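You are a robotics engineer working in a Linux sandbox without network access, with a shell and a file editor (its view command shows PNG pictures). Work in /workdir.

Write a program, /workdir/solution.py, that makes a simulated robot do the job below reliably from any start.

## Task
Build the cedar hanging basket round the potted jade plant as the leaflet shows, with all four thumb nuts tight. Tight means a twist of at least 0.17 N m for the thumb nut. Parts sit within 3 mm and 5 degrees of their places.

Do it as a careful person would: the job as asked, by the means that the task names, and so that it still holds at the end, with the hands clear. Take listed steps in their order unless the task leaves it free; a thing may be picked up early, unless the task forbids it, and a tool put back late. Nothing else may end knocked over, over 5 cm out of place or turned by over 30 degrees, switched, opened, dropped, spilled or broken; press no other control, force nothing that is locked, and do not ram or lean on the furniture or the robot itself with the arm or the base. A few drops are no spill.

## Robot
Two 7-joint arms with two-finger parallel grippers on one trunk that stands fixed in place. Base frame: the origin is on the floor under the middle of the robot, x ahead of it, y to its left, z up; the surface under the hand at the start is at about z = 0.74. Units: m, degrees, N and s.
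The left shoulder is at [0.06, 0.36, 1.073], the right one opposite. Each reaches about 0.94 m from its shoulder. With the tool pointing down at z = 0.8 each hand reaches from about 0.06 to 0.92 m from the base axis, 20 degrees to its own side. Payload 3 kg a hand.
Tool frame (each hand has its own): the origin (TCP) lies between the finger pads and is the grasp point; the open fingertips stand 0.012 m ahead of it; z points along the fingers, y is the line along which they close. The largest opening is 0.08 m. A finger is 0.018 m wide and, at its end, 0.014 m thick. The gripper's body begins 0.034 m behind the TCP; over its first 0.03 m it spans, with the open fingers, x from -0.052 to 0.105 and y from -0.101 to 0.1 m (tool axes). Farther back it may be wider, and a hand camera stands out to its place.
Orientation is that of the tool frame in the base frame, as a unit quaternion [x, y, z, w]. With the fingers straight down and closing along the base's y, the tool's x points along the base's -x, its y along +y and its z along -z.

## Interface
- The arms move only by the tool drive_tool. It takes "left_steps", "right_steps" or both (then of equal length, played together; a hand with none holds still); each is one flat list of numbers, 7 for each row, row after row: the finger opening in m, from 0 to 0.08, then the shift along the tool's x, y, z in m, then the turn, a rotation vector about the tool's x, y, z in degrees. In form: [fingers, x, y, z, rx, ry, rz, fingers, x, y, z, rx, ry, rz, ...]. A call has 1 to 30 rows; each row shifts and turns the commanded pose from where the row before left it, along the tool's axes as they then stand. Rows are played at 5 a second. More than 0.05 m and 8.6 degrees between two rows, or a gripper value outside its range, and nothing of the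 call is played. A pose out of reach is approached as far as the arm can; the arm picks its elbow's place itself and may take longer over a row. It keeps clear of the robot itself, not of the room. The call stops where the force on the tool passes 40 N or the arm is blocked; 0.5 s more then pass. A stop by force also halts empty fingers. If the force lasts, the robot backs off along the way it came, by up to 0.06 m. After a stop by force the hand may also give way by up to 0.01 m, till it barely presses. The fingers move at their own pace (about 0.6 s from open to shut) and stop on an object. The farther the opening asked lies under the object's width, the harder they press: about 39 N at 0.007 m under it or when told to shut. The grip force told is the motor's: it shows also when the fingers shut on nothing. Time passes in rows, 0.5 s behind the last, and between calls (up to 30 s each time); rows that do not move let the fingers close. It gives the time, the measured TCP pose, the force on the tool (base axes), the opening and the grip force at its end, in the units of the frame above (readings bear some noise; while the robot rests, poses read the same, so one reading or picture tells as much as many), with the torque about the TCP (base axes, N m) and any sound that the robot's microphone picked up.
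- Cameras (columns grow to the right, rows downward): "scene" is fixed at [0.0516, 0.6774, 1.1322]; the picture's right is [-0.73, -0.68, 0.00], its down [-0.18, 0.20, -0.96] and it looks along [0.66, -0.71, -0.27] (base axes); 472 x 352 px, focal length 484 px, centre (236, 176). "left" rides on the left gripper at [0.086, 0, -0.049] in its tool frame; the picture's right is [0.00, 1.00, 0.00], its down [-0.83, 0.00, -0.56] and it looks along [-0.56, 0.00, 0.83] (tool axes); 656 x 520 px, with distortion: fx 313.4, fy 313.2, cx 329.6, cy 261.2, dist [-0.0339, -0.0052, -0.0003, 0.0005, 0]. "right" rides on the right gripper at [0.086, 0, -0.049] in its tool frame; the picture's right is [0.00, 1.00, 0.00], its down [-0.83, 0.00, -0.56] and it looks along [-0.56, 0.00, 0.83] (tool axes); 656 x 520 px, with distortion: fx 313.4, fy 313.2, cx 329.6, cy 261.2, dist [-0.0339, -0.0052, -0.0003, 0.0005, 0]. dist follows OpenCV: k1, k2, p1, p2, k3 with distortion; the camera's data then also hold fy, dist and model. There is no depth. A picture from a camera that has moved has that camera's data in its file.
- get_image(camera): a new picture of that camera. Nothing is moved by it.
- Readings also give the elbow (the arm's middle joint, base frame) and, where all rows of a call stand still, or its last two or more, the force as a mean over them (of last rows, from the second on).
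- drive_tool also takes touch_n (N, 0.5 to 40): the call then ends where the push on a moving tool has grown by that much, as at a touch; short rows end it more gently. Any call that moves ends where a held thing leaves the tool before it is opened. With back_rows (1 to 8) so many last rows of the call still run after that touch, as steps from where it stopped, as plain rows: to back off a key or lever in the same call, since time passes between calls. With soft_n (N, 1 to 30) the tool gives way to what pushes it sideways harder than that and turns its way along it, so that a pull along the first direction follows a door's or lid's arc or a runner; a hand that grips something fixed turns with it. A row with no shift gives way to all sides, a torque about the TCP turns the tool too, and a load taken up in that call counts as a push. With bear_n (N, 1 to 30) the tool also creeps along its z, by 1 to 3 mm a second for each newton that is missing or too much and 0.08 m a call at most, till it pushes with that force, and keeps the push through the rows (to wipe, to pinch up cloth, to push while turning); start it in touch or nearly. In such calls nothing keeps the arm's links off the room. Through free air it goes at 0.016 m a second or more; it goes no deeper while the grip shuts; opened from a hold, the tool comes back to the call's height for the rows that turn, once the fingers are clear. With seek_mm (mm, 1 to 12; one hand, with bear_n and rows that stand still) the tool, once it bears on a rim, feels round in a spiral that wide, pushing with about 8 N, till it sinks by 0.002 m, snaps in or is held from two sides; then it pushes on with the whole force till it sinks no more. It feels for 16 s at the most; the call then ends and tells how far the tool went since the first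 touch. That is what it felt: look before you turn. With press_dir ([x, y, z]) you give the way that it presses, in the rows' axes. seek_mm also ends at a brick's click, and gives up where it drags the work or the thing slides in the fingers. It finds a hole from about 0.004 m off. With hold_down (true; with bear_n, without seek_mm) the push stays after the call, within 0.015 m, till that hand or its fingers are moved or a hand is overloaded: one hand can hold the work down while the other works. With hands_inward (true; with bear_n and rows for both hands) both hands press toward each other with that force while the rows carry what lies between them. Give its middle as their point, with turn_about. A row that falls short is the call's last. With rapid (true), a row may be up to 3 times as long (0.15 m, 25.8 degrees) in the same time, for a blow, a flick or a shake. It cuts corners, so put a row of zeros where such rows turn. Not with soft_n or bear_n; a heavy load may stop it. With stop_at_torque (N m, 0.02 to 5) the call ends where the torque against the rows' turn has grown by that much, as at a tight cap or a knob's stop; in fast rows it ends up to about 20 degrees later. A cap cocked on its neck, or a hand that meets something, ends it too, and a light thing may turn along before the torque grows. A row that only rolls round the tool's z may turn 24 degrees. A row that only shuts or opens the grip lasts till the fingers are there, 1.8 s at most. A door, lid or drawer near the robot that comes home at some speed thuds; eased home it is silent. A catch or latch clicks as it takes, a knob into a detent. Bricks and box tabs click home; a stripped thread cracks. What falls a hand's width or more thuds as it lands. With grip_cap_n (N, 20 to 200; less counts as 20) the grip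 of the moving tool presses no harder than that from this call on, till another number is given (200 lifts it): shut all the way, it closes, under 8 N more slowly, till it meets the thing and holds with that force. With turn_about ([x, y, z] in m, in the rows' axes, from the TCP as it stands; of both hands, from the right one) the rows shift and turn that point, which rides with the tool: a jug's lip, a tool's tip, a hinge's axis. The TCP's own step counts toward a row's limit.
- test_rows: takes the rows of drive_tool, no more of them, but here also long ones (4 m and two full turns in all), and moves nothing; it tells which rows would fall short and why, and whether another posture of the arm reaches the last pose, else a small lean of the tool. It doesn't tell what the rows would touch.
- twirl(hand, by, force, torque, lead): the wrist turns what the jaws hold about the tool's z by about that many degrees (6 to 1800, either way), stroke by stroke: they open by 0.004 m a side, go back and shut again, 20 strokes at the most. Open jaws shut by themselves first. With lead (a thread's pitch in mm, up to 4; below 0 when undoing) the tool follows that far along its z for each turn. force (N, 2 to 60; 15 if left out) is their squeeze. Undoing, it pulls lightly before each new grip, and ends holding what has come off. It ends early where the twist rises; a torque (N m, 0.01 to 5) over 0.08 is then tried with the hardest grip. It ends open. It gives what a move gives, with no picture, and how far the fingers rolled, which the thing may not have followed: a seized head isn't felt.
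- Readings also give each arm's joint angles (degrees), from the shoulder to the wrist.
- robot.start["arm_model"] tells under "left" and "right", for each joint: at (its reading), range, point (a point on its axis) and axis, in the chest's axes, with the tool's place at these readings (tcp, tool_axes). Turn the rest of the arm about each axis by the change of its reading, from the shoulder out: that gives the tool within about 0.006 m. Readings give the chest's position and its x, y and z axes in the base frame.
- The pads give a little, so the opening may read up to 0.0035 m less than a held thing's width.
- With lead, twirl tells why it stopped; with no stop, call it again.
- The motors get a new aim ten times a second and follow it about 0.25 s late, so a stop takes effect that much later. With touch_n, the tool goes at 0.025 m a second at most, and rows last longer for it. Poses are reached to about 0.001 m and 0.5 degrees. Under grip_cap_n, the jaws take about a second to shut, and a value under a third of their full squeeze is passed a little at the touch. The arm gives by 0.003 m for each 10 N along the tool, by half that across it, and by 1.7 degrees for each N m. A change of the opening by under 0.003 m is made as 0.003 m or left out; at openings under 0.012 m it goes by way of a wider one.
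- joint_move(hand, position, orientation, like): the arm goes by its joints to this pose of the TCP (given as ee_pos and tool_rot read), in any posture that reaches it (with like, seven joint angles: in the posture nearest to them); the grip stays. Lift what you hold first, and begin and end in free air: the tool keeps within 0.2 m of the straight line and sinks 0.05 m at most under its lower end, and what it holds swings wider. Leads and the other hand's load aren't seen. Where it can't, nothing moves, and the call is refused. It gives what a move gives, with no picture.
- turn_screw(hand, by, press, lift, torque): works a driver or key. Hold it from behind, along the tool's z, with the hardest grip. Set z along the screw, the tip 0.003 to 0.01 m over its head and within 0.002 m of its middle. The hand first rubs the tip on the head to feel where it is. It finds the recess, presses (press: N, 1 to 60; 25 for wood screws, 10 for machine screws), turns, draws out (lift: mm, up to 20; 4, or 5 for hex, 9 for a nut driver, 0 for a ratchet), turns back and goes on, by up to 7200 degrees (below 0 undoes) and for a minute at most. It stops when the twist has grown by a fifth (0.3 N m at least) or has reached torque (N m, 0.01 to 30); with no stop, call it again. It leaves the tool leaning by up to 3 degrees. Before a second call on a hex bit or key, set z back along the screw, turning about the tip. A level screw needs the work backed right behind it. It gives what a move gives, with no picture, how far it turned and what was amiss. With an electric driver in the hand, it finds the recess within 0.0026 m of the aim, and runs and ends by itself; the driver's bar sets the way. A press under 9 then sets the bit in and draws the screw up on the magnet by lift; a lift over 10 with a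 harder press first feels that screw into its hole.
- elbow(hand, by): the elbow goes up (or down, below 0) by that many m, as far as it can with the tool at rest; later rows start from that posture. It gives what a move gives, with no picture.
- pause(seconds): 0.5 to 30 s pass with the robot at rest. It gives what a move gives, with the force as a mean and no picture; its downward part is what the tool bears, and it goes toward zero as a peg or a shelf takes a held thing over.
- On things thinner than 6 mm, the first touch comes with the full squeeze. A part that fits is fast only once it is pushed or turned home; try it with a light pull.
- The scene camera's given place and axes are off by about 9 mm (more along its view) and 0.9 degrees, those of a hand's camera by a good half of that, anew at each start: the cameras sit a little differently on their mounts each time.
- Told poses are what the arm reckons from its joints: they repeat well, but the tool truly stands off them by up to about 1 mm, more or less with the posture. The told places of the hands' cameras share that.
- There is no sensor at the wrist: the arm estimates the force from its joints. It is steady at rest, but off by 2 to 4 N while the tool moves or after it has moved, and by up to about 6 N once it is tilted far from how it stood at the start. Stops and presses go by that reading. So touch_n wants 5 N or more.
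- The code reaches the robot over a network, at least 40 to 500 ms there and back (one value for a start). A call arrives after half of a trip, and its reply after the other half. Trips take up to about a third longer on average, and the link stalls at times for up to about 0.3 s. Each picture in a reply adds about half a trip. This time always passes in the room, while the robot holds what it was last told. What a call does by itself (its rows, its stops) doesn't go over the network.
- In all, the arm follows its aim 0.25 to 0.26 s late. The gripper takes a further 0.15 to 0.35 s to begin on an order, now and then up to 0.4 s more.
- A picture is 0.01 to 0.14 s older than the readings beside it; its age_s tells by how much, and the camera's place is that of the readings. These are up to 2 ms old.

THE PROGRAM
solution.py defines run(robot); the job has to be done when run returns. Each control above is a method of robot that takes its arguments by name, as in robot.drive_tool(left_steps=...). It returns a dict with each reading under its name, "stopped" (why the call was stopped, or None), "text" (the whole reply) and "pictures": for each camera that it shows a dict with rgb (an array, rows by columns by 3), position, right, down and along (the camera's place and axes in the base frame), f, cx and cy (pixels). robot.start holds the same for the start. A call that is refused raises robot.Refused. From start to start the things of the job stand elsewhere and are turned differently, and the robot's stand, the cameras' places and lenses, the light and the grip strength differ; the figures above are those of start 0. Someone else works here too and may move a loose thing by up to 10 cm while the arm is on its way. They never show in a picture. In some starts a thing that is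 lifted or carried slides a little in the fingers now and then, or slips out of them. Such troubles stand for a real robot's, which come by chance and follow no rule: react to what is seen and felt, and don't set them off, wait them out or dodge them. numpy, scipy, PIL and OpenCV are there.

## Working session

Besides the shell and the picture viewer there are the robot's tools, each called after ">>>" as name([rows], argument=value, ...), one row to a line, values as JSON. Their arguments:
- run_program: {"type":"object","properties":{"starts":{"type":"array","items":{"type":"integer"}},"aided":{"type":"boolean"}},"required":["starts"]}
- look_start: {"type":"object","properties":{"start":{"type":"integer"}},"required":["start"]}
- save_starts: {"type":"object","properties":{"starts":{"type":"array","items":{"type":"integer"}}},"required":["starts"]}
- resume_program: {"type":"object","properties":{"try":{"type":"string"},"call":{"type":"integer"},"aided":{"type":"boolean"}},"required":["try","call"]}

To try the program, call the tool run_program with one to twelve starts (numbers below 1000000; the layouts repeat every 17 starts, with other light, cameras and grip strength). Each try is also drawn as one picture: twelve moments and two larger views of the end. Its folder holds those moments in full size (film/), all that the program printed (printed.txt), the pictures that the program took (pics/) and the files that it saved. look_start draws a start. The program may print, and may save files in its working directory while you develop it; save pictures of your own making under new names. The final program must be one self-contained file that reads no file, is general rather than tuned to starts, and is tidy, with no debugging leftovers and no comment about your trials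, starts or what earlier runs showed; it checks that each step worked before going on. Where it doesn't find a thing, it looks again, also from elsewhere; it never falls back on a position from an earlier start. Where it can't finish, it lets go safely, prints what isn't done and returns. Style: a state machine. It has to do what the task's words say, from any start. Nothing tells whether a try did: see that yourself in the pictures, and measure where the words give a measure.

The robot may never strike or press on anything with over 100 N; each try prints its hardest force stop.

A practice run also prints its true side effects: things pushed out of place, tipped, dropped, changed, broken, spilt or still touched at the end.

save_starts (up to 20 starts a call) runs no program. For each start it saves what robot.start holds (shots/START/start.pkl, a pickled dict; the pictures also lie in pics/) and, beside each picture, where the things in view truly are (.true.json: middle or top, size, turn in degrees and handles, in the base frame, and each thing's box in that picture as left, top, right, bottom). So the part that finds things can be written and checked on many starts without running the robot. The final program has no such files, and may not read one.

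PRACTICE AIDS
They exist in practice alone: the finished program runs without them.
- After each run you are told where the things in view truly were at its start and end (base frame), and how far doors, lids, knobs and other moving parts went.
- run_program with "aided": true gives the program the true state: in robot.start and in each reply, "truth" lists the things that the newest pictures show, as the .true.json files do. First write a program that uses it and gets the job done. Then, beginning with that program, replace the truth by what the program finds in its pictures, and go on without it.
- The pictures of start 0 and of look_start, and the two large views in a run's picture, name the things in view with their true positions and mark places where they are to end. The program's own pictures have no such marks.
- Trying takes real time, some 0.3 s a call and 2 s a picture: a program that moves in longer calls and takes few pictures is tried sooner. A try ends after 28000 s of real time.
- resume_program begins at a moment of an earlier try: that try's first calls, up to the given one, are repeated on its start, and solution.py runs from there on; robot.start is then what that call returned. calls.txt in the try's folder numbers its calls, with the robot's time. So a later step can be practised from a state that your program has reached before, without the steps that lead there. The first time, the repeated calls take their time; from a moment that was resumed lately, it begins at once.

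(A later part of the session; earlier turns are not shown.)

```bash
cd /workdir; cat src/26_world.py
```

```text
# ---------------------------------------------------------------- planning

# A thing's way to a goal pose in one grip, and the loose things that have to go first.
Move = namedtuple("Move", "arm thing grip goal blockers")


class Stroke(namedtuple("Stroke", "arm pitch low high")):
    """The yaws between which an arm's hand, at one pitch, can turn at a rod without meeting the hanger."""

    @property
    def width(self):
        return self.high - self.low

    @property
    def middle(self):
        return (self.low + self.high) / 2


# Turned like this and standing about here, the basket offers each rod to one of the arms.
NUT_SITE = flat_pose(0.57, -0.04, 0, 0)
LEAST_STROKE = 60
UPPER_WORKS = np.vstack([SEATS[shape][0](shape.cloud) for shape in (PLANT, HANGER)])
OPEN_BASKET = np.vstack([FLOOR.cloud] + [seat(shape.cloud) for shape in (SLAT, PLANT) for seat in SEATS[shape]])
WHOLE_BASKET = np.vstack([OPEN_BASKET, SEATS[HANGER][0](HANGER.cloud)])


class World:
    """Where everything is, and what the hands can do there."""

    def __init__(self, arms, level, things, free, fixed):
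        self.arms, self.level, self.things, self.free, self.fixed = arms, level, things, free, fixed
        self.floor = next(thing for thing in things if thing.shape is FLOOR)
        self.goal, self.tight = None, []

    def loose(self, shape):
        return [thing for thing in self.things if thing.shape is shape and thing.loose]

    @property
    def standing(self):
        return [thing for thing in self.things if thing.base not in self.arms]

    def built(self, shape=None):
        return [thing for thing in self.things if thing.base is self.floor and shape in (None, thing.shape)]

    def open_seats(self, shape):
        """The seats that are next for a kind of part."""
        seats = [seat for seat in SEATS[shape] if all(seat.gap(thing.place)[0] > 0.016 for thing in self.built(shape))]
        return [seat for seat in seats if seat.p[2] < seats[0].p[2] + 0.001]

    def settle(self, part):
        """Counts a part as built in if it sits in an open seat; a nut, if it sits on its rod."""
        place = self.floor.pose.inverse() @ part.pose
        highest, tilt, turn = (THREAD_LENGTH, 8.0, 180.0) if part.shape is NUT else (0.0, 2.5, 4.0)
        for seat in self.open_seats(part.shape):
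            aside, above = np.linalg.norm((place.p - seat.p)[:2]), place.p[2] - seat.p[2]
            if aside < 0.0022 and -0.006 < above < highest + 0.003 and place.tilt < tilt and abs(wrap(place.yaw - seat.yaw, 180)) < turn:
                part.base, part.place = self.floor, flat_pose(*place.p[:2], seat.p[2] + np.clip(above, 0, highest), place.yaw)
        return not part.loose

    def seat_of(self, part):
        return min(SEATS[part.shape], key=lambda seat: seat.gap(part.place)[0])

    def stays(self, part, views):
        """Whether a part that was built in is still in its seat, as far as the views show it."""
        seen = Thing(part.shape, part.pose)
        share, count = fit(seen, views, [thing for thing in self.things if thing is not part], KNOWN, (0.004, 0.002))
        return count < 30 or share > 0.35 and (self.floor.pose @ self.seat_of(part)).gap(seen.pose)[0] < 0.003

    def room(self, *without):
        return Room([thing for thing in self.things if thing not in without], self.fixed, self.level)

    def access(self, arm, tool, opening, room, margin=0.0):
        """The loose things in the hand's way down to a pose; None if it can't go there."""
        if not (arm.chain.reaches(tool) and arm.chain.reaches(tool.raised(HOVER))):
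            return None
        return room.in_the_way(approach_hulls(arm, tool, opening), margin)

    def route(self, arm, goal):
        """Corners of a way up, across and down to a tool pose, as low as it is clear; if need be by a detour."""
        room, chain = self.room(arm.load), arm.chain

        def clear(tool, margin):
            hulls = arm_hulls(arm, tool, max(arm.opening, arm.width))
            hulls += thing_hull(arm.load.shape, (tool @ arm.load.place).raised(-margin), 0.004) if arm.load else []
            return chain.reaches(tool, 0.003, 3.0) and room.clear(hulls, margin)

        detours = [[Pose([x, y * arm.side, 1.1], end.R)] for x, y in ((0.56, 0.2), (0.66, 0.05)) for end in (goal, arm.pose)]
        for detour, margin in product([[]] + detours, (0.012, 0.003, -0.001)):
            corners = [arm.pose] + detour + [goal]
            for z in np.arange(min(arm.pose.p[2], goal.p[2]), 1.26, 0.015):
                higher = [corner.raised(max(0.0, z - corner.p[2])) for corner in corners]
                corners = [new if chain.reaches(new, 0.008, 3.0) else old for new, old in zip(higher, corners)]
                way = corners[:1] + [tool for a, b in zip(corners, corners[1:]) for tool in chain.path(a, b, 0.02, 6.0)]
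                if all(clear(tool, margin) for tool in way[::4] + way):
                    return corners + [goal]
        raise Trouble("no clear way for the %s hand" % arm.name)

    # ------------------------------------------------------------ single moves

    def strain(self, arm, tool):
        posture = arm.chain.posture(tool)
        return 3 * max(0.0, 0.08 - posture.spare) + abs(posture.roll - arm.chain.roll_range.mean()) / 1500

    def grips(self, thing, uses):
        """The ways to reach for a thing where it is, as (cost, arm, grip)."""
        found = [(grip.cost + self.strain(arm, thing.pose @ grip.pose), arm, grip)
                 for grip in GRIPS[thing.shape] if grip.use in uses
                 for arm in self.arms if arm.chain.reaches(thing.pose @ grip.pose)]
        return sorted(found, key=lambda entry: entry[0])

    def transfer(self, things, goals, uses):
        """The best move of one of the things to one of the poses that goals(arm, grip) gives, or None."""
        options = []
        for thing in things:
            for cost, arm, grip in self.grips(thing, uses):
                options += [(cost + self.strain(arm, goal @ grip.pose) + thing.pose.gap(goal)[0] + thing.pose.gap(goal)[1] / 900,
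                             Move(arm, thing, grip, goal, None)) for goal in goals(arm, grip) if arm.chain.reaches(goal @ grip.pose)]
        options.sort(key=lambda option: option[0])
        rooms, best = {}, None
        for margin in (0.0015, 0.0):
            for _, move in options:
                if move.thing not in rooms:
                    rooms[move.thing] = self.room(move.thing)
                blockers = []
                for pose in (move.thing.pose, move.goal):
                    met = self.access(move.arm, pose @ move.grip.pose, move.grip.opening, rooms[move.thing], margin)
                    blockers = None if met is None else blockers + [thing for thing in met if thing not in blockers]
                    if blockers is None or best and len(blockers) >= len(best.blockers):
                        break
                else:
                    best = move._replace(blockers=blockers)
                    if not blockers:
                        return best
        return best

    def spots(self, thing, kept, axes=None):
        """Poses for a thing on the bare table outside the cells `kept`, the nearest first; upright unless axes are given."""
        taken = ~self.free | kept | footprint([Thing(FLOOR, self.goal or self.floor.pose)], 0.11 if thing.shape.tall else 0.03)
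        for other in self.things:
            if other is not thing:
                wide = thing.shape.tall and other.shape.tall or PLANT in (thing.shape, other.shape)
                taken = taken | footprint([other], 0.05 if wide else 0.028)
        turns = range(-150, 181, 30)
        if axes is None:
            axes = spin("z", thing.pose.yaw)
            turns = {SLAT: range(-90, 91, 30), HANGER: (-30, 0, 30), PLANT: (-45, 0, 45, 90)}.get(thing.shape, (0,))
        found = []
        for turn in turns:
            turned = lying(thing.shape, spin("z", turn) @ axes, thing.pose.p, self.level)
            outline = stencil(thing.shape, turned.R, growth=0.005).astype(np.float32)
            overlap = cv2.filter2D(taken.astype(np.float32), -1, outline)
            places = GRID[::12, ::12][overlap[::12, ::12] < 0.5]
            far = [np.linalg.norm(places - arm.chain.shoulder[:2], axis=1) > 0.76 for arm in self.arms]
            costs = np.linalg.norm(places - turned.p[:2], axis=1) + turned.gap(thing.pose)[1] / 1000 + 0.08 * np.any(far, 0)
            found += [(cost, Pose([*place, turned.p[2]], turned.R)) for cost, place, out in zip(costs, places, np.all(far, 0)) if not out]
        return [pose for _, pose in sorted(found, key=lambda entry: entry[0])]

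    def landing(self, shape, pose):
        """How a part comes to lie when it is let go on the table in a pose."""
        axes = spin("z", pose.yaw) if Thing(shape, pose).upright else pose.R
        if shape is NUT and 30 < pose.tilt < 150:
            axes = spin("z", bearing(pose.R[:, 2])) @ spin("y", min(NUT_TILTS, key=lambda tilt: abs(tilt - pose.tilt)))
        return lying(shape, axes, pose.p, self.level)

    def holds(self, thing, uses, room, count=8):
        """The cheapest few (arm, grip) that nothing hinders."""
        found = []
        for margin in (0.0015, 0.0):
            for _, arm, grip in self.grips(thing, uses):
                if len(found) < count and self.access(arm, thing.pose @ grip.pose, grip.opening, room, margin) == []:
                    found.append((arm, grip))
            if found:
                break
        return found

    def shift(self, thing, kept, good=None):
        """A move of a thing to the nearest good spot outside the cells `kept`, or None."""
        holds, room = self.holds(thing, (Use.BUILD, Use.CARRY), self.room(thing)), self.later_room(thing)
        good = good or (lambda pose: self.holds(Thing(thing.shape, pose), (Use.BUILD,), room, 1))
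        for spot in self.spots(thing, kept)[:400] if holds else []:
            for arm, grip in holds:
                if self.access(arm, spot @ grip.pose, grip.opening + 0.006, room, 0.003) == []:
                    if good(spot):
                        return Move(arm, thing, grip, spot, [])
                    break
        return None

    def rake(self, thing, good=lambda pose: True, room=None):
        """A move that draws a slat nearer, to the first good place or else as far as it goes; or None."""
        room, best = room or self.room(thing), None
        for arm, grip in self.holds(thing, (Use.RAKE,), room, 4):
            way = unit(at_height(-(thing.pose @ grip.pose).R[:, 2], 0))
            if way @ unit(arm.chain.shoulder - thing.pose.p) < 0.3:
                continue
            for length in np.arange(0.01, 0.13, 0.01):
                goal = thing.pose.shifted(length * way)
                if self.access(arm, goal @ grip.pose, grip.opening, room) != [] or not room.clear(thing_hull(SLAT, goal, 0.015 * (length > 0.02))):
                    break
                if length > 0.025 and good(goal.shifted(-0.01 * way)):
                    return Move(arm, thing, grip, goal, [])
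                if length > 0.045 and (best is None or best.grip is grip and length < 0.075):
                    best = Move(arm, thing, grip, goal, [])
        return best

    def make_way(self, blockers, kept):
        """A move that gets one of these things out of the cells `kept`, or else frees one of them; or None."""
        for thing in sorted(blockers, key=lambda thing: thing.pose.p[0]):
            move = self.shift(thing, kept)
            if move:
                return move
        for thing in blockers:
            blocked = self.transfer([thing], lambda arm, grip: [thing.pose], (Use.BUILD, Use.CARRY))
            for other in blocked.blockers if blocked else []:
                move = self.shift(other, kept | around(thing.pose.p, 0.14))
                if move:
                    return move
        return next(filter(None, map(self.rake, blockers)), None)

    def toward(self, things, goals):
        """The next move toward building one of the things in: that move itself, or one that prepares it."""
        direct = self.transfer(things, goals, (Use.BUILD,))
        if direct and not direct.blockers:
            return direct, True
        if direct:
            kept = around((direct.thing.pose @ direct.grip.pose).p, 0.13) | around(direct.goal.p, 0.13)
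            move = self.make_way(direct.blockers, kept)
            if move:
                return move, False
        for thing in sorted(things, key=lambda thing: thing.pose.p[0]):
            def good(pose):
                old, thing.pose = thing.pose, pose
                move = self.transfer([thing], goals, (Use.BUILD,))
                thing.pose = old
                return move and not move.blockers

            raked = self.rake(thing, good)
            move = raked if raked and good(raked.goal) else self.shift(thing, False, good) or raked
            if move:
                return move, False
        move = self.make_way(things, around(self.floor.pose.p, 0.15))
        if move is None:
            raise Trouble("no way to take the %s" % things[0].shape.name)
        return move, False

    def swings(self, part, room):
        """The swings that suit the way a part lies, as (arm, swing, the loose things in the way)."""
        for swing in SWINGS.get(part.shape, []):
            tool = part.pose @ swing.grip.pose
            if swing.before[2] @ part.pose.R[2] > 0.95:
                for arm in sorted(self.arms, key=lambda arm: self.strain(arm, tool)):
                    met = self.access(arm, tool, swing.grip.opening, room)
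                    if met is not None:
                        yield arm, swing, met

    def toward_upright(self, part):
        """The next move toward getting a part the right way up."""
        room, later = self.room(part), self.later_room(part)

        def good(spot):
            landed = Thing(part.shape, self.landing(part.shape, spot))
            if landed.upright:
                return self.holds(landed, (Use.BUILD,), later, 1)
            return any(swing.helps and not met for _, swing, met in self.swings(landed, room))

        options = list(self.swings(part, room))
        free = [[(arm, swing) for arm, swing, met in options if not met and swing.helps == helps] for helps in (True, False)]
        for arm, swing in free[0][:6] + free[1][:4]:
            for spot in self.spots(part, False, swing.after)[:1500]:
                spot = spot.raised(0.002 * (part.shape is NUT))
                if self.access(arm, spot @ swing.grip.pose, swing.grip.opening, room, 0.003) == [] and good(spot):
                    return Move(arm, part, swing.grip, spot, [])
        move = self.make_way(min([met for _, _, met in options if met], key=len, default=[]), around(part.pose.p, 0.14))
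        if move is None:
            raise Trouble("no way to turn the %s the right way up" % part.shape.name)
        return move

    def nut_goals(self, seat, strokes):
        """The nut is set on its rod halfway through a stroke."""
        def goals(arm, grip):
            poses = [Pose(self.floor.pose(seat.p), tool_axes(stroke.middle, stroke.pitch) @ grip.pose.R.T)
                     for stroke in strokes if stroke.arm is arm]
            return [pose for pose in poses if pose.tilt < 1]
        return goals

    def seat_goals(self, shape):
        poses = [self.floor.pose @ seat @ flat_pose(0, 0, 0, yaw) for seat in self.open_seats(shape) for yaw in (0, 180)]
        return lambda arm, grip: poses

    # ------------------------------------------------------------ where the basket has to stand

    def strokes(self, floor, seat):
        """For each arm and pitch the widest stroke at a rod of the whole basket, with the floor at the pose `floor`."""
        room = Room([], np.vstack([self.fixed, floor(UPPER_WORKS)]), self.level)
        nut = floor(seat.p)
        for pitch, arm in product(NUT_PITCHES, self.arms):
            best, low = Stroke(arm, pitch, 0, 0), None
            for yaw in bearing(floor.p - nut) + np.arange(-70, 71, 5.0):
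                tools = [Pose(nut + z * UP, tool_axes(yaw, pitch)) for z in (0.009, 0.035)]
                if all(arm.chain.reaches(tool) and room.clear([(tool, PALM), (tool, FLANGE)]) and room.clear(link_hulls(arm, tool), 0.003)
                       for tool in tools):
                    low = yaw if low is None else low
                    best = Stroke(arm, pitch, low, yaw) if yaw - low > best.width else best
                else:
                    low = None
            yield best

    def workable(self, floor, least=LEAST_STROKE):
        """Whether all nuts can be turned with the floor at this pose."""
        return all(any(stroke.width >= least for stroke in self.strokes(floor, seat)) for seat in SEATS[NUT])

    def obtainable(self, part, floor):
        """Whether a part that lies far out can be fetched past the basket, with the floor at this pose."""
        room = Room([], np.vstack([self.fixed, floor(WHOLE_BASKET if part.shape is NUT else OPEN_BASKET)]), self.level)
        return self.holds(part, (Use.CARRY,), room, 1) or self.rake(part, lambda pose: False, room)

    def next_rod(self):
        """The seat of a nut that is hardest to work at, and the strokes that leave room to set a nut on there."""
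        strokes = {seat: list(self.strokes(self.floor.pose, seat)) for seat in self.open_seats(NUT)}
        seat = min(strokes, key=lambda seat: max(stroke.width for stroke in strokes[seat]))
        return seat, [stroke for stroke in strokes[seat] if stroke.width >= 40]

    def later_room(self, thing):
        """The room round a thing once the whole basket stands at its site."""
        others = [other for other in self.things if other is not thing]
        return Room(others, np.vstack([self.fixed, (self.goal or self.floor.pose)(WHOLE_BASKET)]), self.level)

    def tidy(self, kept=False):
        """A move that puts aside a thing that the whole basket would keep the hands from, or None."""
        site = self.goal or self.floor.pose
        empty, room = Room([], np.empty((0, 3)), self.level), Room([], site(WHOLE_BASKET), self.level)
        stranded = [thing for thing in self.things if thing.loose and np.linalg.norm(thing.pose.p - site.p) < 0.27
                    and self.holds(thing, (Use.BUILD,), empty, 1) and not self.holds(thing, (Use.BUILD,), room, 1)]
        return next(filter(None, (self.shift(thing, kept) for thing in stranded)), None)

    def sweep(self, goal):
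        """The floor's poses on its way to a goal: toward the robot, then sideways, then round."""
        start = self.floor.pose
        corners = [start, Pose([goal.p[0], *start.p[1:]], start.R), Pose(goal.p, start.R), goal]
        poses = [start]
        for a, b in zip(corners, corners[1:]):
            count = int(max(a.gap(b)[0] / 0.03, a.gap(b)[1] / 6)) + 1
            poses += [a.nudged(a.twist_to(b) * (i + 1) / count) for i in range(count)]
        return poses

    def slide(self, goal):
        """A move that slides the basket to a goal, or None."""
        bars = [thing.place for thing in self.built(SLAT)] or RAILS
        grips = [grip for bar in bars if bar.p[2] > max(bar.p[2] for bar in bars) - 0.01 for grip in bar_grips(bar)]
        whole, others = self.room(), self.room(self.floor, *self.built())
        poses = self.sweep(goal)
        swept = others.in_the_way([hull for pose in poses[1:] for hull in thing_hull(FLOOR, pose, 0.006)])
        options = [(grip.cost + self.strain(arm, self.floor.pose @ grip.pose) + self.strain(arm, goal @ grip.pose), arm, grip)
                   for grip in grips for arm in self.arms if swept is not None]
        best = None
        for _, arm, grip in sorted(options, key=lambda option: option[0]):
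            met = [self.access(arm, pose @ grip.pose, grip.opening, others if i else whole) for i, pose in enumerate(poses[::2] + [goal])]
            rolls = [arm.chain.posture(pose @ grip.pose).roll for pose in poses]
            if None not in met and np.ptp(rolls) < 150:
                blockers = list(dict.fromkeys(sum(met, swept)))
                if best is None or len(blockers) < len(best.blockers):
                    best = Move(arm, self.floor, grip, goal, blockers)
                if len(blockers) == len(swept):
                    break
        return best

    def toward_site(self):
        """The next move toward getting the basket to a workable place with room round it; None once it is there."""
        self.goal = self.goal or self.site()
        if self.goal is None:
            return self.tidy()
        move = self.slide(self.goal)
        kept = footprint([Thing(FLOOR, pose) for pose in self.sweep(self.goal)], 0.015)
        if move and move.blockers:
            tools = [around((pose @ move.grip.pose).p, 0.12) for pose in (self.floor.pose, self.goal)]
            tall = any(thing.shape.tall for thing in move.blockers)
            move = self.make_way(move.blockers, kept | np.any(tools, 0) if tall else kept)
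        elif move:
            move = self.tidy(kept) or move
        if move is None:
            self.goal = None
            raise Trouble("no way to bring the basket within reach")
        return move

    def sites(self):
        """Poses for the floor near NUT_SITE, those first that take the least moving of things."""
        start, others = self.floor.pose, self.room(self.floor, *self.built())
        options = []
        for dx, dy, turn in product(np.arange(-0.06, 0.05, 0.02), np.arange(-0.1, 0.11, 0.02), (-10, -5, 0, 5)):
            goal = flat_pose(*NUT_SITE.p[:2] + (dx, dy), self.level, start.yaw + wrap(NUT_SITE.yaw - start.yaw, 90) + turn)
            hulls = [hull for pose in self.sweep(goal)[1:] for hull in thing_hull(FLOOR, pose, 0.006)]
            met = others.in_the_way(hulls + thing_hull(FLOOR, goal, 0.045))
            if met is not None:
                near = sum(thing.shape.tall and np.linalg.norm(thing.pose.p - goal.p) < 0.22 for thing in others.things)
                options.append((len(met) + near + 4 * np.hypot(dx, dy) + abs(turn) / 50, goal))
        return [goal for _, goal in sorted(options, key=lambda option: option[0])]

    def site(self):
        """A better pose for the floor, at which the nuts can be turned and the far parts fetched; None if it may stay."""
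        far = [part for part in self.things if part.loose and not self.grips(part, (Use.BUILD,))]
        for wanted in (far, []):
            def suits(floor, least):
                return all(self.obtainable(part, floor) for part in wanted) and self.workable(floor, least)

            if suits(self.floor.pose, LEAST_STROKE):
                return None
            for least, goal in product((LEAST_STROKE + 15, LEAST_STROKE + 5), self.sites()):
                if suits(goal, least) and self.slide(goal):
                    return goal if np.any(np.array(goal.gap(self.floor.pose)) > (0.008, 2.0)) else None
        raise Trouble("no place for the basket")


def around(point, radius):
    return np.linalg.norm(GRID - point[:2], axis=2) < radius
```

```bash
cd /workdir; cat src/30_skills.py
```

```text
# ---------------------------------------------------------------- handling things

IN_HAND = {SLAT: (0.003, 0.0004, 0.002, 1.0, 4.0, 1.0), PLANT: (0.002, 0.001, 0.002, 3.0, 0.7, 0),
           HANGER: (0.002, 0.0004, 0.002, 1.5, 4.0, 2.0), NUT: (0.0007, 0.0003, 0.0015, 0.5, 3.0, 0)}
# The points of a part that lead the way onto the rods or into the ring, and how well they have to be lined up.
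LEADS = {SLAT: (np.array([[-ROD_OFFSET, 0, -0.01], [ROD_OFFSET, 0, -0.01]]), 0.0011), PLANT: (np.zeros((1, 3)), 0.0012),
         HANGER: (CORNERS, 0.0011), NUT: (np.array([[0, 0, -0.008]]), 0.0007)}
THREAD_TURN = 6 * 360                 # a nut meets its seat after about so many degrees
FULL_TWIST = 0.36                     # N m; about all that the pads can pass on to a nut
PROOF_TWIST = 0.22                    # N m; a nut that bears this is tight


class Hands:
    """What the hands do. Each skill checks its result and raises Trouble if it is not as it should be."""

    def __init__(self, world):
        self.world = world
        self.lay = None               # how the thing that was taken last lay before

    # ------------------------------------------------------------ going and looking

    def follow_route(self, arm, tool):
        *corners, tool = self.world.route(arm, tool)
        arm.raise_elbow()
        arm.go(*corners)
        arm.raise_elbow()
        if corners[-1].gap(tool)[0] > 0.001:
            arm.go(tool)

    def park(self, arm):
        if arm.pose.gap(arm.parking)[0] > 0.02:
            self.follow_route(arm, arm.parking)

    def travel(self, arm, tool):
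        for other in self.world.arms:
            if other is not arm:
                self.park(other)
        self.follow_route(arm, tool)

    def locate(self, thing, views, give=STANDING, material=None):
        """Fits a thing to the views, of which the last one has to show it; in the end only by one material, if given."""
        before, scene = thing.pose, self.world.standing
        share, count = fit(thing, views[-1:], scene, give, (0.008, 0.004, 0.002), riders=thing.slats(scene))
        if share < 0.4 or count < 10:
            thing.pose = before
            raise Trouble("the %s is not where it should be" % thing.shape.name)
        fit(thing, views, scene, give, (0.003, 0.0015), material)

    def recognise(self, part, view):
        """Finds out from a close view where and which way up a loose part lies."""
        if not Finder([view], self.world.level).recognise(part, self.world.standing, 0.45):
            raise Trouble("the %s is not where it should be" % part.shape.name)

    def measure_load(self, arm, view):
        """Fits the load's pose in the hand anew. Returns how far it has sunk in the fingers, or None if it is not seen."""
        load, before, trials = arm.load, arm.load.pose, []
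        for sag in (0.0, 0.008, 0.016):
            load.pose = before.raised(-sag)
            share, _ = fit(load, [view], self.world.standing, IN_HAND[load.shape], (0.008, 0.004, 0.002, 0.0015), frame=view.tool)
            trials.append(Trial(share - 10 * sag, load.pose))
        best = max(trials, key=lambda trial: trial.share)
        load.pose = best.pose if best.share > 0.35 else before
        view.held = [Thing(load.shape, load.pose)]
        return arm.pose.p[2] - (best.pose @ before.inverse())(arm.pose.p)[2] if best.share > 0.35 else None

    def watch(self, arm):
        """A picture that shows the load still well in the hand."""
        view = arm.look()
        sunk = self.measure_load(arm, view)
        if sunk is None or sunk > 0.006:
            raise Trouble("the %s has slid in the hand" % arm.load.shape.name)
        return view

    # ------------------------------------------------------------ taking and letting go

    def reach_for(self, move):
        """Brings the open fingers down to their grip, by eye."""
        arm, thing, grip = move.arm, move.thing, move.grip
        arm.opening, planned = grip.opening, thing.pose
        self.travel(arm, (planned @ grip.pose).raised(HOVER))
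        views = [arm.look()]
        if thing.loose and grip.use is not Use.RAKE:
            self.recognise(thing, views[0])
            if np.any(np.array(planned.gap(thing.pose)) > (0.015, 12)):
                raise Surprise("the %s lies otherwise than was thought" % thing.shape.name)
        give = ANYHOW if thing.upright and thing.pose.tilt > 1 else STANDING
        self.locate(thing, views, give)
        for _ in range(2):
            tool = thing.pose @ grip.pose
            if not self.world.room(thing).clear(approach_hulls(arm, tool.raised(0.001), grip.opening), -0.0015):
                raise Trouble("the way to the %s is not free" % thing.shape.name)
            way = [tool.raised(0.035), tool] if len(views) == 1 else [tool]
            if not arm.move(*way, step=0.005, rest=3, touch_n=9):
                raise Trouble("the hand met something on its way to the %s" % thing.shape.name)
            arm.aim = arm.pose
            views.append(arm.look())
            self.locate(thing, views, give)
            if np.all(np.array(arm.pose.gap(thing.pose @ grip.pose)) < (0.0025, 2.0)):
                break

    def grasp(self, arm, width):
        arm.jaws(0.0)
        if abs(arm.width - width) > 0.003:
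            raise Trouble("the fingers did not close on what they should")

    def take(self, move):
        arm, thing = move.arm, move.thing
        self.reach_for(move)
        nominal = move.grip.pose.inverse()
        place = nominal.shifted(((arm.pose.inverse() @ thing.pose).p - nominal.p) * (1, 0, 1))
        self.grasp(arm, move.grip.width)
        self.lay = thing.pose
        arm.load, thing.base, thing.place = thing, arm, place
        arm.go(arm.aim.raised(0.02), step=0.005)
        self.watch(arm)

    def let_go(self, arm, opening):
        """Opens the fingers and draws the hand back up."""
        if arm.load:
            arm.load.rest_on(None)
            arm.load = None
        arm.play([opening, opening] + arm.chain.path(arm.aim, arm.aim.raised(0.02), 0.01))
        arm.go(arm.chain.within(arm.aim.raised(HOVER - 0.02)))

    def tool_for(self, arm, pose):
        """The tool's pose that puts the load at a pose."""
        return pose @ arm.load.place.inverse()

    def set_down(self, arm, goal, opening):
        thing = arm.load
        self.travel(arm, self.tool_for(arm, goal.raised(0.02)))
        if self.measure_load(arm, arm.look()) is not None:
            arm.go(self.tool_for(arm, goal.raised(0.006)))
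        arm.move(arm.aim.raised(goal.p[2] - thing.pose.p[2] - 0.001), step=0.002, rest=1, touch_n=6)
        self.let_go(arm, opening)
        thing.pose = self.world.landing(thing.shape, Pose(thing.pose.p, goal.R))
        self.recognise(thing, arm.look())

    # ------------------------------------------------------------ moving things on the table

    def perform(self, move):
        """Carries out a move that prepares the building."""
        arm, thing, grip = move.arm, move.thing, move.grip
        if grip.use is Use.SLIDE:
            self.slide(move)
        elif grip.use is Use.RAKE:
            self.rake(move)
        else:
            self.take(move)
            self.set_down(arm, move.goal, grip.opening)

    def slide(self, move):
        arm, floor = move.arm, move.thing
        self.reach_for(move)
        self.grasp(arm, move.grip.width)
        hold = floor.pose.inverse() @ arm.aim
        way = [pose @ hold for pose in self.world.sweep(move.goal)]
        arrived = arm.play([pose for a, b in zip(way, way[1:]) for pose in arm.chain.path(a, b, 0.016, 4.0)] + way[-1:] * 2)
        floor.pose = flat_pose(*(arm.pose @ hold.inverse()).p[:2], self.world.level, (arm.pose @ hold.inverse()).yaw)
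        self.let_go(arm, move.grip.opening)
        self.locate(floor, [arm.look()])
        if not arrived:
            raise Trouble("the basket stuck on its way")
        self.world.goal = None

    def rake(self, move):
        arm, slat = move.arm, move.thing
        shift = at_height(move.goal.p - slat.pose.p, 0)
        self.reach_for(move)
        arm.move(arm.aim.shifted(shift), step=0.005, rest=1, touch_n=15)
        arm.go(arm.aim.shifted(-0.004 * unit(shift)), step=0.005)
        slat.pose, pivot = slat.pose.shifted(shift - 0.003 * unit(shift)), Pose(arm.pose.p)
        arm.go(arm.chain.within(arm.aim.raised(HOVER)))
        poses = [pivot @ flat_pose(0, 0, 0, turn) @ pivot.inverse() @ slat.pose for turn in range(-30, 31, 5)]
        if not Finder([arm.look()], self.world.level).place(slat, poses, self.world.standing, 0.45):
            raise Trouble("the slat is not where it should be")

    # ------------------------------------------------------------ building parts in

    def line_up(self, arm, seat):
        """Brings the load to just above the rods' tips, over its seat (a pose in the floor's frame).

        Returns the level shift that is still to be made on the way down.
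        """
        load, floor = arm.load, self.world.floor
        leads, tolerance = LEADS[load.shape]
        entry = seat.raised(ROD_TOP - seat.p[2] - load.shape.low[2])
        over = self.tool_for(arm, (floor.pose @ entry).raised(0.015))
        asides = {SLAT: [at_height(floor.pose.p - over.p, 0)], NUT: [side * over.R[:, 1] for side in (0.035, -0.035, 0.02, -0.02)]}
        outlooks, room = [over.shifted(aside) for aside in asides.get(load.shape, [])], self.world.room(load)
        self.travel(arm, next((tool for tool in outlooks if self.world.access(arm, tool, arm.width, room) == []), over))
        views = []
        for attempt in range(5):
            if attempt:
                tool = self.tool_for(arm, self.corrected(load, (floor.pose @ entry).raised(0.004)))
                arm.go(tool.raised(0.01), tool, step=0.02)
            views = views[:1] + [self.watch(arm)]
            self.locate(floor, views, KNOWN, "steel" if load.shape is NUT else None)
            misses = ((floor.pose @ entry)(leads) - load.pose(leads)) * (1, 1, 0)
            if attempt and np.linalg.norm(misses, axis=1).max() < tolerance:
                break
        return 0.6 * misses.mean(0)

    @staticmethod
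    def corrected(load, goal):
        """The goal, but with as much of the load's present turn as is too small for the wrist to set right."""
        twist = load.pose.twist_to(goal)
        twist[3:5] *= np.degrees(np.linalg.norm(twist[3:5])) > 0.8
        twist[5] *= load.shape is not NUT and abs(np.degrees(twist[5])) > 0.25
        return load.pose.nudged(twist)

    def enter(self, arm, seat):
        """Lines the load up and lowers it past the rods' tips. If it catches, lifts it again and returns False."""
        miss = self.line_up(arm, seat)
        held, start = arm.load.place, arm.aim
        free = arm.move(start.shifted(miss - 0.014 * UP), step=0.002, rest=3, touch_n=9)
        self.watch(arm)
        if free and held.gap(arm.load.place)[1] < 2.0:
            return True
        arm.go(start.raised(0.01), step=0.005)
        return False

    def lower(self, arm, goal, wiggle):
        """Lowers the load into its seat; with a wiggle, after lifting and turning it a little. False if it sticks."""
        part = arm.load
        if wiggle:
            arm.move(arm.aim.raised(0.005), step=0.002, rest=3)
            self.watch(arm)
            arm.move(self.tool_for(arm, Pose(at_height(goal.p, part.pose.p[2] + 0.002), spin("z", wiggle) @ goal.R)), rest=2)
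        for above, step in ((0.004, 0.005), (-0.001, 0.002)):
            drop = goal.p[2] + above - part.pose.p[2]
            if drop < 0 and not arm.move(arm.aim.raised(drop), step=step, rest=2, touch_n=9):
                break
        return part.pose.p[2] - goal.p[2] < 0.005

    def build_in(self, move):
        """Takes a slat, the plant or the hanger and lowers it into its seat."""
        arm, part, floor = move.arm, move.thing, self.world.floor
        seat = floor.pose.inverse() @ move.goal
        self.take(move)
        if not any(self.enter(arm, seat) for _ in range(3)):
            raise Trouble("the %s catches on its way in" % part.shape.name)
        if not any(self.lower(arm, floor.pose @ seat, wiggle) for wiggle in (0, 0.5, -0.5)):
            raise Trouble("the %s sticks above its seat" % part.shape.name)
        hold = part.place.inverse()
        self.let_go(arm, move.grip.opening)
        part.pose = flat_pose(*part.pose.p[:2], (floor.pose @ seat).p[2], part.pose.yaw)
        self.inspect(arm, part)
        if part.shape is PLANT:
            self.centre(move._replace(grip=move.grip._replace(pose=Pose(move.grip.pose.p, hold.R))), seat)
        if not self.world.settle(part):
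            raise Trouble("the %s does not sit in its seat" % part.shape.name)

    def inspect(self, arm, part):
        """Measures the basket and a part that was just put into it, in one picture."""
        view = arm.look()
        self.locate(self.world.floor, [view], KNOWN)
        self.locate(part, [view], KNOWN if part.shape is PLANT else SEATED)

    def measure_leaves(self, arm, plant):
        """Measures the plant's yaw in a picture from right above it."""
        axes = tool_axes(arm.pose.yaw + 180, 20)
        self.travel(arm, Pose(plant.pose.p + 0.34 * UP - axes @ arm.lens.mount.p, axes))
        view = arm.look()
        offsets = np.arange(0.008, 0.027, 0.001)[:, None, None] * circle(UP, 180)
        yaw = leaf_yaw(offsets, view.sample("green", view.project(plant.pose.p + 0.13 * UP + offsets)))
        plant.pose = Pose(plant.pose.p, spin("z", plant.pose.yaw + wrap(yaw - plant.pose.yaw, 180)))

    def centre(self, move, seat):
        """The ring leaves the pot more play than its place allows: this sets it right, by its trunk."""
        arm, plant, grip = move.arm, move.thing, move.grip
        lead = np.zeros(6)
        for attempt in range(4):
            self.measure_leaves(arm, plant)
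            miss = plant.pose.twist_to(self.world.floor.pose @ seat) * (1, 1, 0, 0, 0, 1)
            if np.linalg.norm(miss[:2]) < 0.0013 and abs(np.degrees(miss[5])) < 2.5:
                break
            lead += 0.7 * miss * (attempt > 0)
            start, end = plant.pose @ grip.pose, plant.pose.nudged(miss + lead) @ grip.pose
            arm.go(start.raised(HOVER))
            arm.go(start, step=0.01)
            self.grasp(arm, grip.width)
            arm.move(start.raised(0.004), end.raised(0.004), end, step=0.002, turn=2.0, rest=2, touch_n=12)
            self.let_go(arm, grip.opening)
            plant.pose = plant.pose.nudged(miss)
            self.inspect(arm, plant)

    def start_nut(self, move):
        """Takes a nut and sets it on its rod."""
        arm, nut, floor = move.arm, move.thing, self.world.floor
        seat = floor.pose.inverse() @ move.goal
        self.take(move)
        miss = self.line_up(arm, seat)
        depth = (floor.pose @ seat).p[2] + THREAD_LENGTH - nut.pose.p[2]
        arm.move(arm.aim.shifted(at_height(miss, depth - 0.001)), step=0.0015, rest=2, touch_n=7)
        if nut.pose.p[2] - (floor.pose @ seat).p[2] > THREAD_LENGTH + 0.0025:
            arm.play([arm.aim] * 2, bear_n=8, seek_mm=3, press_dir=[float(v) for v in -UP @ arm.pose.R])
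        self.watch(arm)
        if nut.pose.p[2] - (floor.pose @ seat).p[2] > THREAD_LENGTH + 0.0025:
            raise Trouble("the nut did not go onto its rod")
        self.let_go(arm, move.grip.opening)
        self.locate(nut, [arm.look()], SEATED)
        if not self.world.settle(nut):
            raise Trouble("the nut does not sit on its rod")

    def tighten(self, nut):
        """Turns a nut down, stroke by stroke, till it has stood the twist three times running."""
        world, seat = self.world, self.world.seat_of(nut)
        stroke = max(world.strokes(world.floor.pose, seat), key=lambda s: min(s.width, 100) + s.pitch - s.arm.pose.gap(nut.pose)[0])
        if stroke.width < 30:
            raise Trouble("there is no room to turn the nut")
        arm = stroke.arm
        self.reach_for(Move(arm, nut, nut_grip(stroke.middle - nut.pose.yaw, stroke.pitch), nut.pose, []))
        axis = at_height(nut.pose.p, world.level + seat.p[2])

        def tool(yaw):
            return nut_grip(yaw, stroke.pitch).pose.shifted(axis)

        turned, stood, unloaded = 0.0, 0, []
        while stood < 3:
            if turned > THREAD_TURN + 720:
                raise Trouble("the nut does not tighten")
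            arrived = arm.play([NUT_OPENING] + arm.chain.path(arm.aim, tool(stroke.high)) + [tool(stroke.high), 0.0])
            if not arrived or abs(arm.width - NUT_WIDTH) > 0.003:
                raise Trouble("the fingers did not close on the nut")
            unloaded.append(arm.torque[2])
            limit = (FULL_TWIST if turned < THREAD_TURN + 180 else PROOF_TWIST) + np.median(unloaded) - arm.torque[2]
            width, pace = (min(stroke.width, 45), 2.5) if stood or turned + stroke.width > THREAD_TURN - 60 else (stroke.width, 8.0)
            free = arm.move(tool(stroke.high - width), turn=pace, rest=1, stop_at_torque=float(max(limit, 0.1)))
            if not free and "torque" not in arm.stopped:
                raise Trouble("the hand was stopped at the nut: %s" % arm.stopped)
            turned += wrap(stroke.high - arm.pose.yaw - 180)
            stood = 0 if free else stood + 1
        self.let_go(arm, NUT_OPENING)
        nut.place = Pose(seat.p)
        self.inspect(arm, nut)
        above, nut.place = nut.place.p[2] - seat.p[2], Pose(seat.p)
        if above > 0.003:
            raise Trouble("the nut is stuck above its seat")
        world.tight.append(nut)

    def overview(self, arm):
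        """A picture of the whole basket from an arm's side."""
        floor = self.world.floor.pose
        yaw = bearing(floor.p - arm.chain.shoulder)
        self.travel(arm, Pose(floor.p - 0.05 * heading(yaw) + 0.37 * UP, tool_axes(yaw, 5)))
        return arm.look()

    # ------------------------------------------------------------ after trouble

    def free(self, arm):
        """Puts down what a hand still holds, and raises it."""
        if arm.load:
            arm.jaws(0.0)
        if arm.load and arm.width > 0.003:
            self.put_away(arm)
        elif arm.load or arm.pose.p[2] < self.world.level + 0.3:
            self.let_go(arm, min(max(arm.opening, arm.width + 0.008, 0.02), OPEN))

    def put_away(self, arm):
        load, opening = arm.load, min(arm.width + 0.012, OPEN)
        room = self.world.room(load)
        for spot in self.world.spots(load, False, None if Thing(load.shape, self.lay).upright else self.lay.R):
            if self.world.access(arm, self.tool_for(arm, spot), opening, room, 0.003) == []:
                arm.move(arm.aim.raised(0.02), step=0.005, rest=1)
                return self.set_down(arm, spot, opening)
        raise Trouble("there is no room to put the %s down" % load.shape.name)
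```

```bash
cd /workdir; cat src/40_job.py src/x_log.py; cat fk.py t_fore.py
```

```text
# ---------------------------------------------------------------- the job

# Where each hand looks from to take stock: x, y, z, yaw and pitch of the tool.
SURVEY = {"left": [(0.48, 0.16, 1.05, 0, 25), (0.62, 0.15, 1.06, 0, 10), (0.58, 0.10, 1.03, 55, 0), (0.58, 0.10, 1.03, 0, -5),
                   (0.58, 0.10, 1.03, -70, 0), (0.60, 0.10, 1.03, -130, 10), (0.68, 0.10, 1.03, -185, 0),
                   (0.74, 0.12, 1.08, -180, 25)],
          "right": [(0.50, -0.32, 1.05, 0, 25), (0.62, -0.42, 1.08, 0, 10), (0.66, -0.52, 1.08, 50, 10),
                    (0.72, -0.25, 1.08, -55, 10), (0.58, -0.08, 1.03, -55, 0), (0.58, -0.08, 1.03, 0, -5),
                    (0.58, -0.04, 1.03, 70, 0), (0.60, -0.04, 1.03, 130, 10), (0.68, -0.04, 1.03, 185, 0),
                    (0.74, -0.32, 1.08, 170, 25)]}
NOMINAL_LEVEL = 0.74
MOST_TROUBLES = 25
MOST_STEPS = 200


class State(Enum):
    SURVEY = "find the parts"
    UPRIGHT = "turn fallen parts the right way up"
    SITE = "bring the basket's floor within reach"
    SLATS = "stack the slats"
    PLANT = "set the plant in the ring"
    HANGER = "put the hanger on the rods"
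    NUTS = "put the nuts on and tighten them"
    CHECK = "check the basket"
    RECOVER = "free the hands"
    STOP = "stand clear"
    DONE = "done"


class Job:
    """The state machine. Each state is a method of its name that returns the next state."""

    def __init__(self, robot):
        self.robot = robot
        self.arms = [Arm(robot, name) for name in HANDS]
        self.world = self.hands = None
        self.troubles, self.astray = 0, []

    def run(self, state=State.SURVEY):
        steps = 0
        while state is not State.DONE:
            steps += 1
            state = State.STOP if steps > MOST_STEPS else state
            try:
                state = getattr(self, state.name.lower())()
            except (Trouble, self.robot.Refused) as trouble:
                print("Trouble (%s): %s" % (state.value, trouble))
                self.troubles += 1
                if state is State.STOP or self.troubles >= MOST_TROUBLES:
                    state = State.DONE if state is State.STOP else State.STOP
                else:
                    state = State.UPRIGHT if isinstance(trouble, Surprise) else State.RECOVER

    def look_round(self, arm):
        """One hand's views of the table; after each trouble from slightly other places."""
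        lift = max([thing.cloud[:, 2].max() - 0.99 for thing in self.world.things] + [0.0]) if self.world else 0.0
        aside = min(0.015 * self.troubles, 0.04) * heading(137.5 * self.troubles)
        poses = [arm.chain.within(Pose(aside + (x, y, z + lift), tool_axes(yaw, pitch))) for x, y, z, yaw, pitch in SURVEY[arm.name]]
        views = []
        arm.opening = OPEN
        for pose in poses:
            if self.world:
                self.hands.travel(arm, pose)
            else:
                arm.go(pose)
            views.append(arm.look())
        return views

    def survey(self):
        views, levels = [], []
        for arm, other in zip(self.arms, self.arms[::-1]):
            if not self.world:
                other.go(Pose(at_height(other.pose.p, 1.12), other.pose.R), other.parking)
                arm.go(Pose(at_height(arm.pose.p, 1.08), arm.pose.R))
            own = self.look_round(arm)
            levels.append(self.world.level if self.world else calibrate(arm.lens, own, NOMINAL_LEVEL))
            views += own
        if None in levels:
            raise Trouble("the cameras could not be calibrated")
        finder = Finder(views, float(np.mean(levels)))
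        things = finder.kit(self.world.things if self.world else [])
        missing = [shape.name for shape in KIT if sum(thing.shape is shape for thing in things) < KIT[shape]]
        if missing:
            raise Trouble("not found: " + ", ".join(missing))
        if self.world:
            self.world.things = things
            for thing in sorted(things, key=lambda thing: thing.pose.p[2]):
                if thing.loose:
                    self.world.settle(thing)
        else:
            self.world = World(self.arms, finder.level, things, *finder.surroundings(things))
            self.hands = Hands(self.world)
        return State.UPRIGHT

    def upright(self):
        fallen = [thing for thing in self.world.things if not thing.upright]
        if not fallen:
            return State.SITE
        self.hands.perform(self.world.toward_upright(fallen[0]))
        return State.UPRIGHT

    def site(self):
        move = None if self.world.built(HANGER) else self.world.toward_site()
        if move is None:
            return State.SLATS
        self.hands.perform(move)
        return State.SITE

    def build(self, shape, state, following):
        """One move toward building in all parts of a kind."""
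        if not self.world.loose(shape):
            return following
        move, direct = self.world.toward(self.world.loose(shape), self.world.seat_goals(shape))
        (self.hands.build_in if direct else self.hands.perform)(move)
        return state

    def slats(self):
        return self.build(SLAT, State.SLATS, State.PLANT)

    def plant(self):
        return self.build(PLANT, State.PLANT, State.HANGER)

    def hanger(self):
        return self.build(HANGER, State.HANGER, State.NUTS)

    def nuts(self):
        world = self.world
        slack = [nut for nut in world.built(NUT) if nut not in world.tight]
        if slack:
            self.hands.tighten(slack[0])
        elif world.loose(NUT):
            move, direct = world.toward(world.loose(NUT), world.nut_goals(*world.next_rod()))
            (self.hands.start_nut if direct else self.hands.perform)(move)
        else:
            return State.CHECK
        return State.NUTS

    def check(self):
        world = self.world
        views = [self.hands.overview(arm) for arm in self.arms]
        self.hands.locate(world.floor, views, KNOWN)
        self.astray = [part for part in world.built() if not world.stays(part, views)]
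        return State.STOP

    def recover(self):
        for arm in self.arms if self.world else []:
            self.hands.free(arm)
        return State.SURVEY

    def stop(self):
        for lack in self.lacks():
            print("Not done:", lack)
        for arm in self.arms if self.world else []:
            if arm.load or arm.opening == 0:
                self.hands.free(arm)
            self.hands.park(arm)
        return State.DONE

    def lacks(self):
        if not self.world:
            return ["the parts were not found, so nothing is built"]
        counts = [(len(self.world.loose(shape)), shape.name, "not built in") for shape in SEATS]
        counts.append((KIT[NUT] - len(self.world.tight), NUT.name, "not tight"))
        counts += [(1, part.shape.name, "not seen in its place") for part in self.astray]
        return ["%d x %s %s" % count for count in counts if count[0]]


def run(robot):
    Job(robot).run()


import pickle, time, builtins, os, copy, traceback
_LOG = open("log.txt", "w")
_CLOCK = [0.0]; _CALLS = [0]; _JOB = []; _TRUTH = [None]
def log(*a):
    _LOG.write("%7.1f " % _CLOCK[0] + " ".join(str(x) for x in a) + "\n"); _LOG.flush()
np.set_printoptions(precision=4, suppress=True, linewidth=200)
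_read, _fit, _locate, _watch = Arm.read, fit, Hands.locate, Hands.watch
_COUNT = [0]
_NAMES = {"floor": "basket floor", "slat": "cedar slat", "plant": "potted jade plant", "hanger": "basket hanger", "nut": "thumb nut"}
def _look2(self):
    r = self.robot.get_image(camera=self.name)
    v = View(r["pictures"][self.name], self.pose, self.width, self.lens)
    _COUNT[0] += 1; v.number = _COUNT[0]; _TRUTH[0] = r.get("truth")
    pic = dict(r["pictures"][self.name]); pic["rgb"] = cv2.imencode(".png", pic["rgb"], [cv2.IMWRITE_PNG_COMPRESSION, 1])[1]
    l = self.lens; told = self.pose; self.pose = v.tool
    W = _JOB[0].world if _JOB else None
    world = [(t.shape.name, t.pose.p, t.pose.R) for t in W.things] if W else []
    held = [i for i, t in enumerate(W.things) if t is self.load] if W else []
    pickle.dump(dict(hand=self.name, picture=pic, p=told.p, R=told.R, width=self.width, truth=r.get("truth"), clock=_CLOCK[0], world=world, held=held,
                     lens=(l.mount.p, l.mount.R, l.told_axes, l.balance)), open("v%03d.pkl" % _COUNT[0], "wb"))
    log("  look", _COUNT[0], self.name)
    return v
def _read2(self, reply):
    _read(self, reply); _CLOCK[0] = reply["clock"]
    extra = {k: v for k, v in reply.items() if not k.startswith(("left", "right", "chest")) and k not in ("stops so far", "text", "pictures", "truth", "clock", "stopped", "arm_model", "scene")}
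    log("    .", _CALLS[0], self.name[0], self.pose.p, "yaw %.1f tilt %.1f" % (wrap(self.pose.yaw + 180), 180 - self.pose.tilt), "F", self.force, "Tz %.2f" % self.torque[2], "w", self.width, "g%.0f" % reply[self.name + "_gripper_force"],
        "q", np.round(reply[self.name + '_joint angles']).astype(int), "el %.2f" % ((self.elbow - self.chain.shoulder) @ heading(bearing(self.chain.posture(self.pose).wrist.p - self.chain.shoulder) + 90)), "STOP " + str(self.stopped) if self.stopped else "", extra or "",
        {k: v for k, v in reply.items() if "short" in k} or "")
def truth_of(thing):
    T = [t for t in (_TRUTH[0] or []) if t["name"] == _NAMES[thing.shape.name]]
    if not T: return ""
    t = min(T, key=lambda t: np.linalg.norm(thing.middle - t["centre"]))
    return "ERR %s yaw %.1f tilt %.1f/%s" % (np.round(1000 * (thing.middle - t["centre"]), 1), wrap(thing.pose.yaw - t["yaw"], 180), thing.pose.tilt, t["tilt"])
_QUIET = [False]
def fit(thing, views, *a, **k):
    before = thing.pose; r = _fit(thing, views, *a, **k)
    if not _QUIET[0]:
        t = before.twist_to(thing.pose)
        log("      fit", thing.shape.name, "held" if k.get("frame") else [v.number for v in views], "%.2f/%d" % r, "by", np.round(1000 * t[:3], 1), np.round(np.degrees(t[3:]), 1), truth_of(thing))
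    return r
Arm.look, Arm.read = _look2, _read2
def _traced(cls, name, show=lambda *a, **k: "", after=None):
    old = getattr(cls, name)
    def new(self, *a, **k):
        log(name.upper(), show(*a, **k)); r = old(self, *a, **k)
        if after: log("  ->", name, after(r))
        return r
    setattr(cls, name, new)
def _say(m): return "%s %s %s %s yaw %.0f -> %s yaw %.0f open %.3f" % (m.arm.name, m.grip.use.name, m.thing.shape.name, m.thing.pose.p, m.thing.pose.yaw, m.goal.p, m.goal.yaw, m.grip.opening)
for _n in ("perform", "build_in", "start_nut"): _traced(Hands, _n, _say)
_traced(Hands, "line_up", after=lambda r: np.round(1000 * r, 2))
_traced(Hands, "tighten", lambda nut: nut.pose.p)
_traced(Hands, "put_away")
_SHAPES = {s.name: s for s in KIT}
def _dump(job, state):
    W = job.world
    if not W or any(a.load for a in job.arms): return
    pickle.dump(dict(state=state, level=W.level, free=np.packbits(W.free), fixed=W.fixed.astype(np.float32), goal=W.goal and (W.goal.p, W.goal.R), troubles=job.troubles,
                     things=[(t.shape.name, t.place.p, t.place.R, t.base is not None, t in W.tight) for t in W.things],
                     arms=[(a.pose.p, a.pose.R, a.opening, a.lens.mount.p, a.lens.mount.R, a.lens.told_axes, a.lens.balance) for a in job.arms], start=job.start),
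                open("s%04d.pkl" % _CALLS[0], "wb"))
def _stated(name):
    old = getattr(Job, name)
    def new(self):
        log("STATE", name, "call", _CALLS[0]); _dump(self, name.upper()); _QUIET[0] = name == "survey"; t = time.process_time()
        try: return old(self)
        except (Trouble, self.robot.Refused) as e:
            log("TROUBLE", e, "|", " ".join("%s:%d" % (f.name, f.lineno) for f in traceback.extract_tb(e.__traceback__)[1:] if f.name != "new")); raise
        finally:
            if name == "survey" and self.world:
                for x in self.world.things: log("      ", x.shape.name, x.pose.p, "%.0f %.0f" % (x.pose.yaw, x.pose.tilt), "built" if x.base else "")
    setattr(Job, name, new)
for _s in State:
    if _s is not State.DONE: _stated(_s.name.lower())
class _Counted:
    def __init__(self, robot): self._r = robot
    def __getattr__(self, name):
        x = getattr(self._r, name)
        if name in ("start", "Refused"): return x
        def call(*a, **k):
            _CALLS[0] += 1
            return x(*a, **k)
        return call
def restore(robot, path):
    d = pickle.load(open(path, "rb")); now = robot.start
    class R:
        start = d["start"]
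    job = Job(R); job.robot = robot; job.start = d["start"]; job.troubles = d["troubles"]
    for a, (p, R_, o, mp, mR, ta, b) in zip(job.arms, d["arms"]):
        a.robot = robot; a.aim = a.pose = Pose(p, R_); a.opening = a.width = o; a.lens.mount = Pose(mp, mR); a.lens.told_axes = ta; a.lens.balance = b
    things = [Thing(_SHAPES[n], Pose(p, R_)) for n, p, R_, _, _ in d["things"]]
    W = job.world = World(job.arms, d["level"], things, np.unpackbits(d["free"])[:GRID[..., 0].size].reshape(GRID.shape[:2]) > 0, d["fixed"].astype(float))
    for t, x in zip(things, d["things"]):
        t.base = W.floor if x[3] else None
        if x[4]: W.tight.append(t)
    W.goal = d["goal"] and Pose(*d["goal"]); job.hands = Hands(W)
    return job, State[d["state"]]
RESUME = None; EXPERIMENT = None
def run(robot):
    robot = _Counted(robot)
    if RESUME:
        job, state = restore(robot, RESUME); _CALLS[0] = int(RESUME[-8:-4])
    else:
        job, state = Job(robot), State.SURVEY
        job.start = {k: v for k, v in robot.start.items() if k not in ("truth", "pictures")}
        job.start["pictures"] = {h: {k: v for k, v in robot.start["pictures"][h].items() if k != "rgb"} for h in HANDS}
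    _JOB.append(job)
    try: EXPERIMENT(job, state) if EXPERIMENT else job.run(state)
    finally: log("END cpu %.0f" % time.process_time())
from dev import *
def fk(start,h,q):
    m=start['arm_model'][h]; chest=Pose(start["chest position"], np.array(start["chest axes"], float).T)
    T=Pose([0,0,0]); pts=[];axs=[]
    for i in range(7):
        p=np.array(m['point'][i]);a=unit(np.array(m['axis'][i],float))
        pts.append(chest(T(p))); axs.append(chest.R@T.R@a)
        R=rotation(a*np.radians(q[i]-m['at'][i])); T=T@Pose(p-R@p,R)
    return np.array(pts),np.array(axs),chest@T@Pose(m['tcp'],np.array(m['tool_axes'],float).T)
if __name__=="__main__":
    np.set_printoptions(precision=3,suppress=True)
    s=pickle.load(open('shots/9/start.pkl','rb'))
    print(s['chest position'],s['chest axes'], s['arm_model']['right'])
    for q in ([31,-39,-30,151,-20,62,-6],[28,-38,-27,151,-18,62,-7],[22,-40,-24,152,-16,64,-8],[14,-43,-20,150,-14,70,-7],[8,-48,-20,146,-15,80,-3],[2,-47,-16,146,-12,80,-7]):
        p,a,t=fk(s,'right',q); print(p[2],p[3],a[3],p[5],a[5],t.p)
from fk import *
np.set_printoptions(precision=3,suppress=True)
for st in (0,10,11):
    d='runs/026_start%d'%st
    S=pickle.load(open(sorted(glob.glob(d+'/s*.pkl'))[0],'rb'))['start']
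    L=open(d+'/log.txt').read().split('\n'); seen=0
    for i,l in enumerate(L):
        if ('leant' in l or 'blocked' in l) and ' . ' in l:
            nxt=L[i+1]
            if ' look ' not in nxt: continue
            v=load_view(d+'/v%03d.pkl'%int(nxt.split()[2]))
            T=[t for t in v.truth if t['name']=='basket floor']
            if not T: continue
            t=T[0]; H=[x for x in v.truth if x['name']=='basket hanger']
            yaw=H[0]['yaw'] if H else t['yaw']
            q=[float(x) for x in re.search(r'q \[([^]]*)\]',l).group(1).split()]
            h='left' if l.split()[3]=='l' else 'right'
            p,a,tool=fk(S,h,q); p=p+(v.tool.p-tool.p)
            back=a[4]*np.sign(a[4]@(p[3]-p[5])); hinge=a[5]*np.sign(a[5]@heading(bearing(p[5]-p[1])+90))*(-1 if h=='left' else 1)
            low=np.cross(hinge,back); low*=-np.sign(low[2])
            W=Pose(p[5],np.stack([back,low,hinge],1))
            hp=flat_pose(*t['centre'][:2],0.74+STACK_TOP,yaw)
            pts=W.inverse()(hp(HANGER.cloud[HANGER.cloud[:,2]>0.15]))
            dist=np.hypot(np.minimum(pts[:,0],0),pts[:,1])
            k=np.argsort(dist)[:1]
            print(st,l.split()[0],re.search(r"up to (\d+)|blocked",l).group(0),'top',W.inverse()(hp(np.array([0,0,.243]))),'hub',W.inverse()(hp(np.array([0,0,.208]))),'near',pts[k],'maxz %.3f minz %.3f'%(pts[dist<.06,2].max() if (dist<.06).any() else 0,pts[dist<.06,2].min() if (dist<.06).any() else 0))
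```

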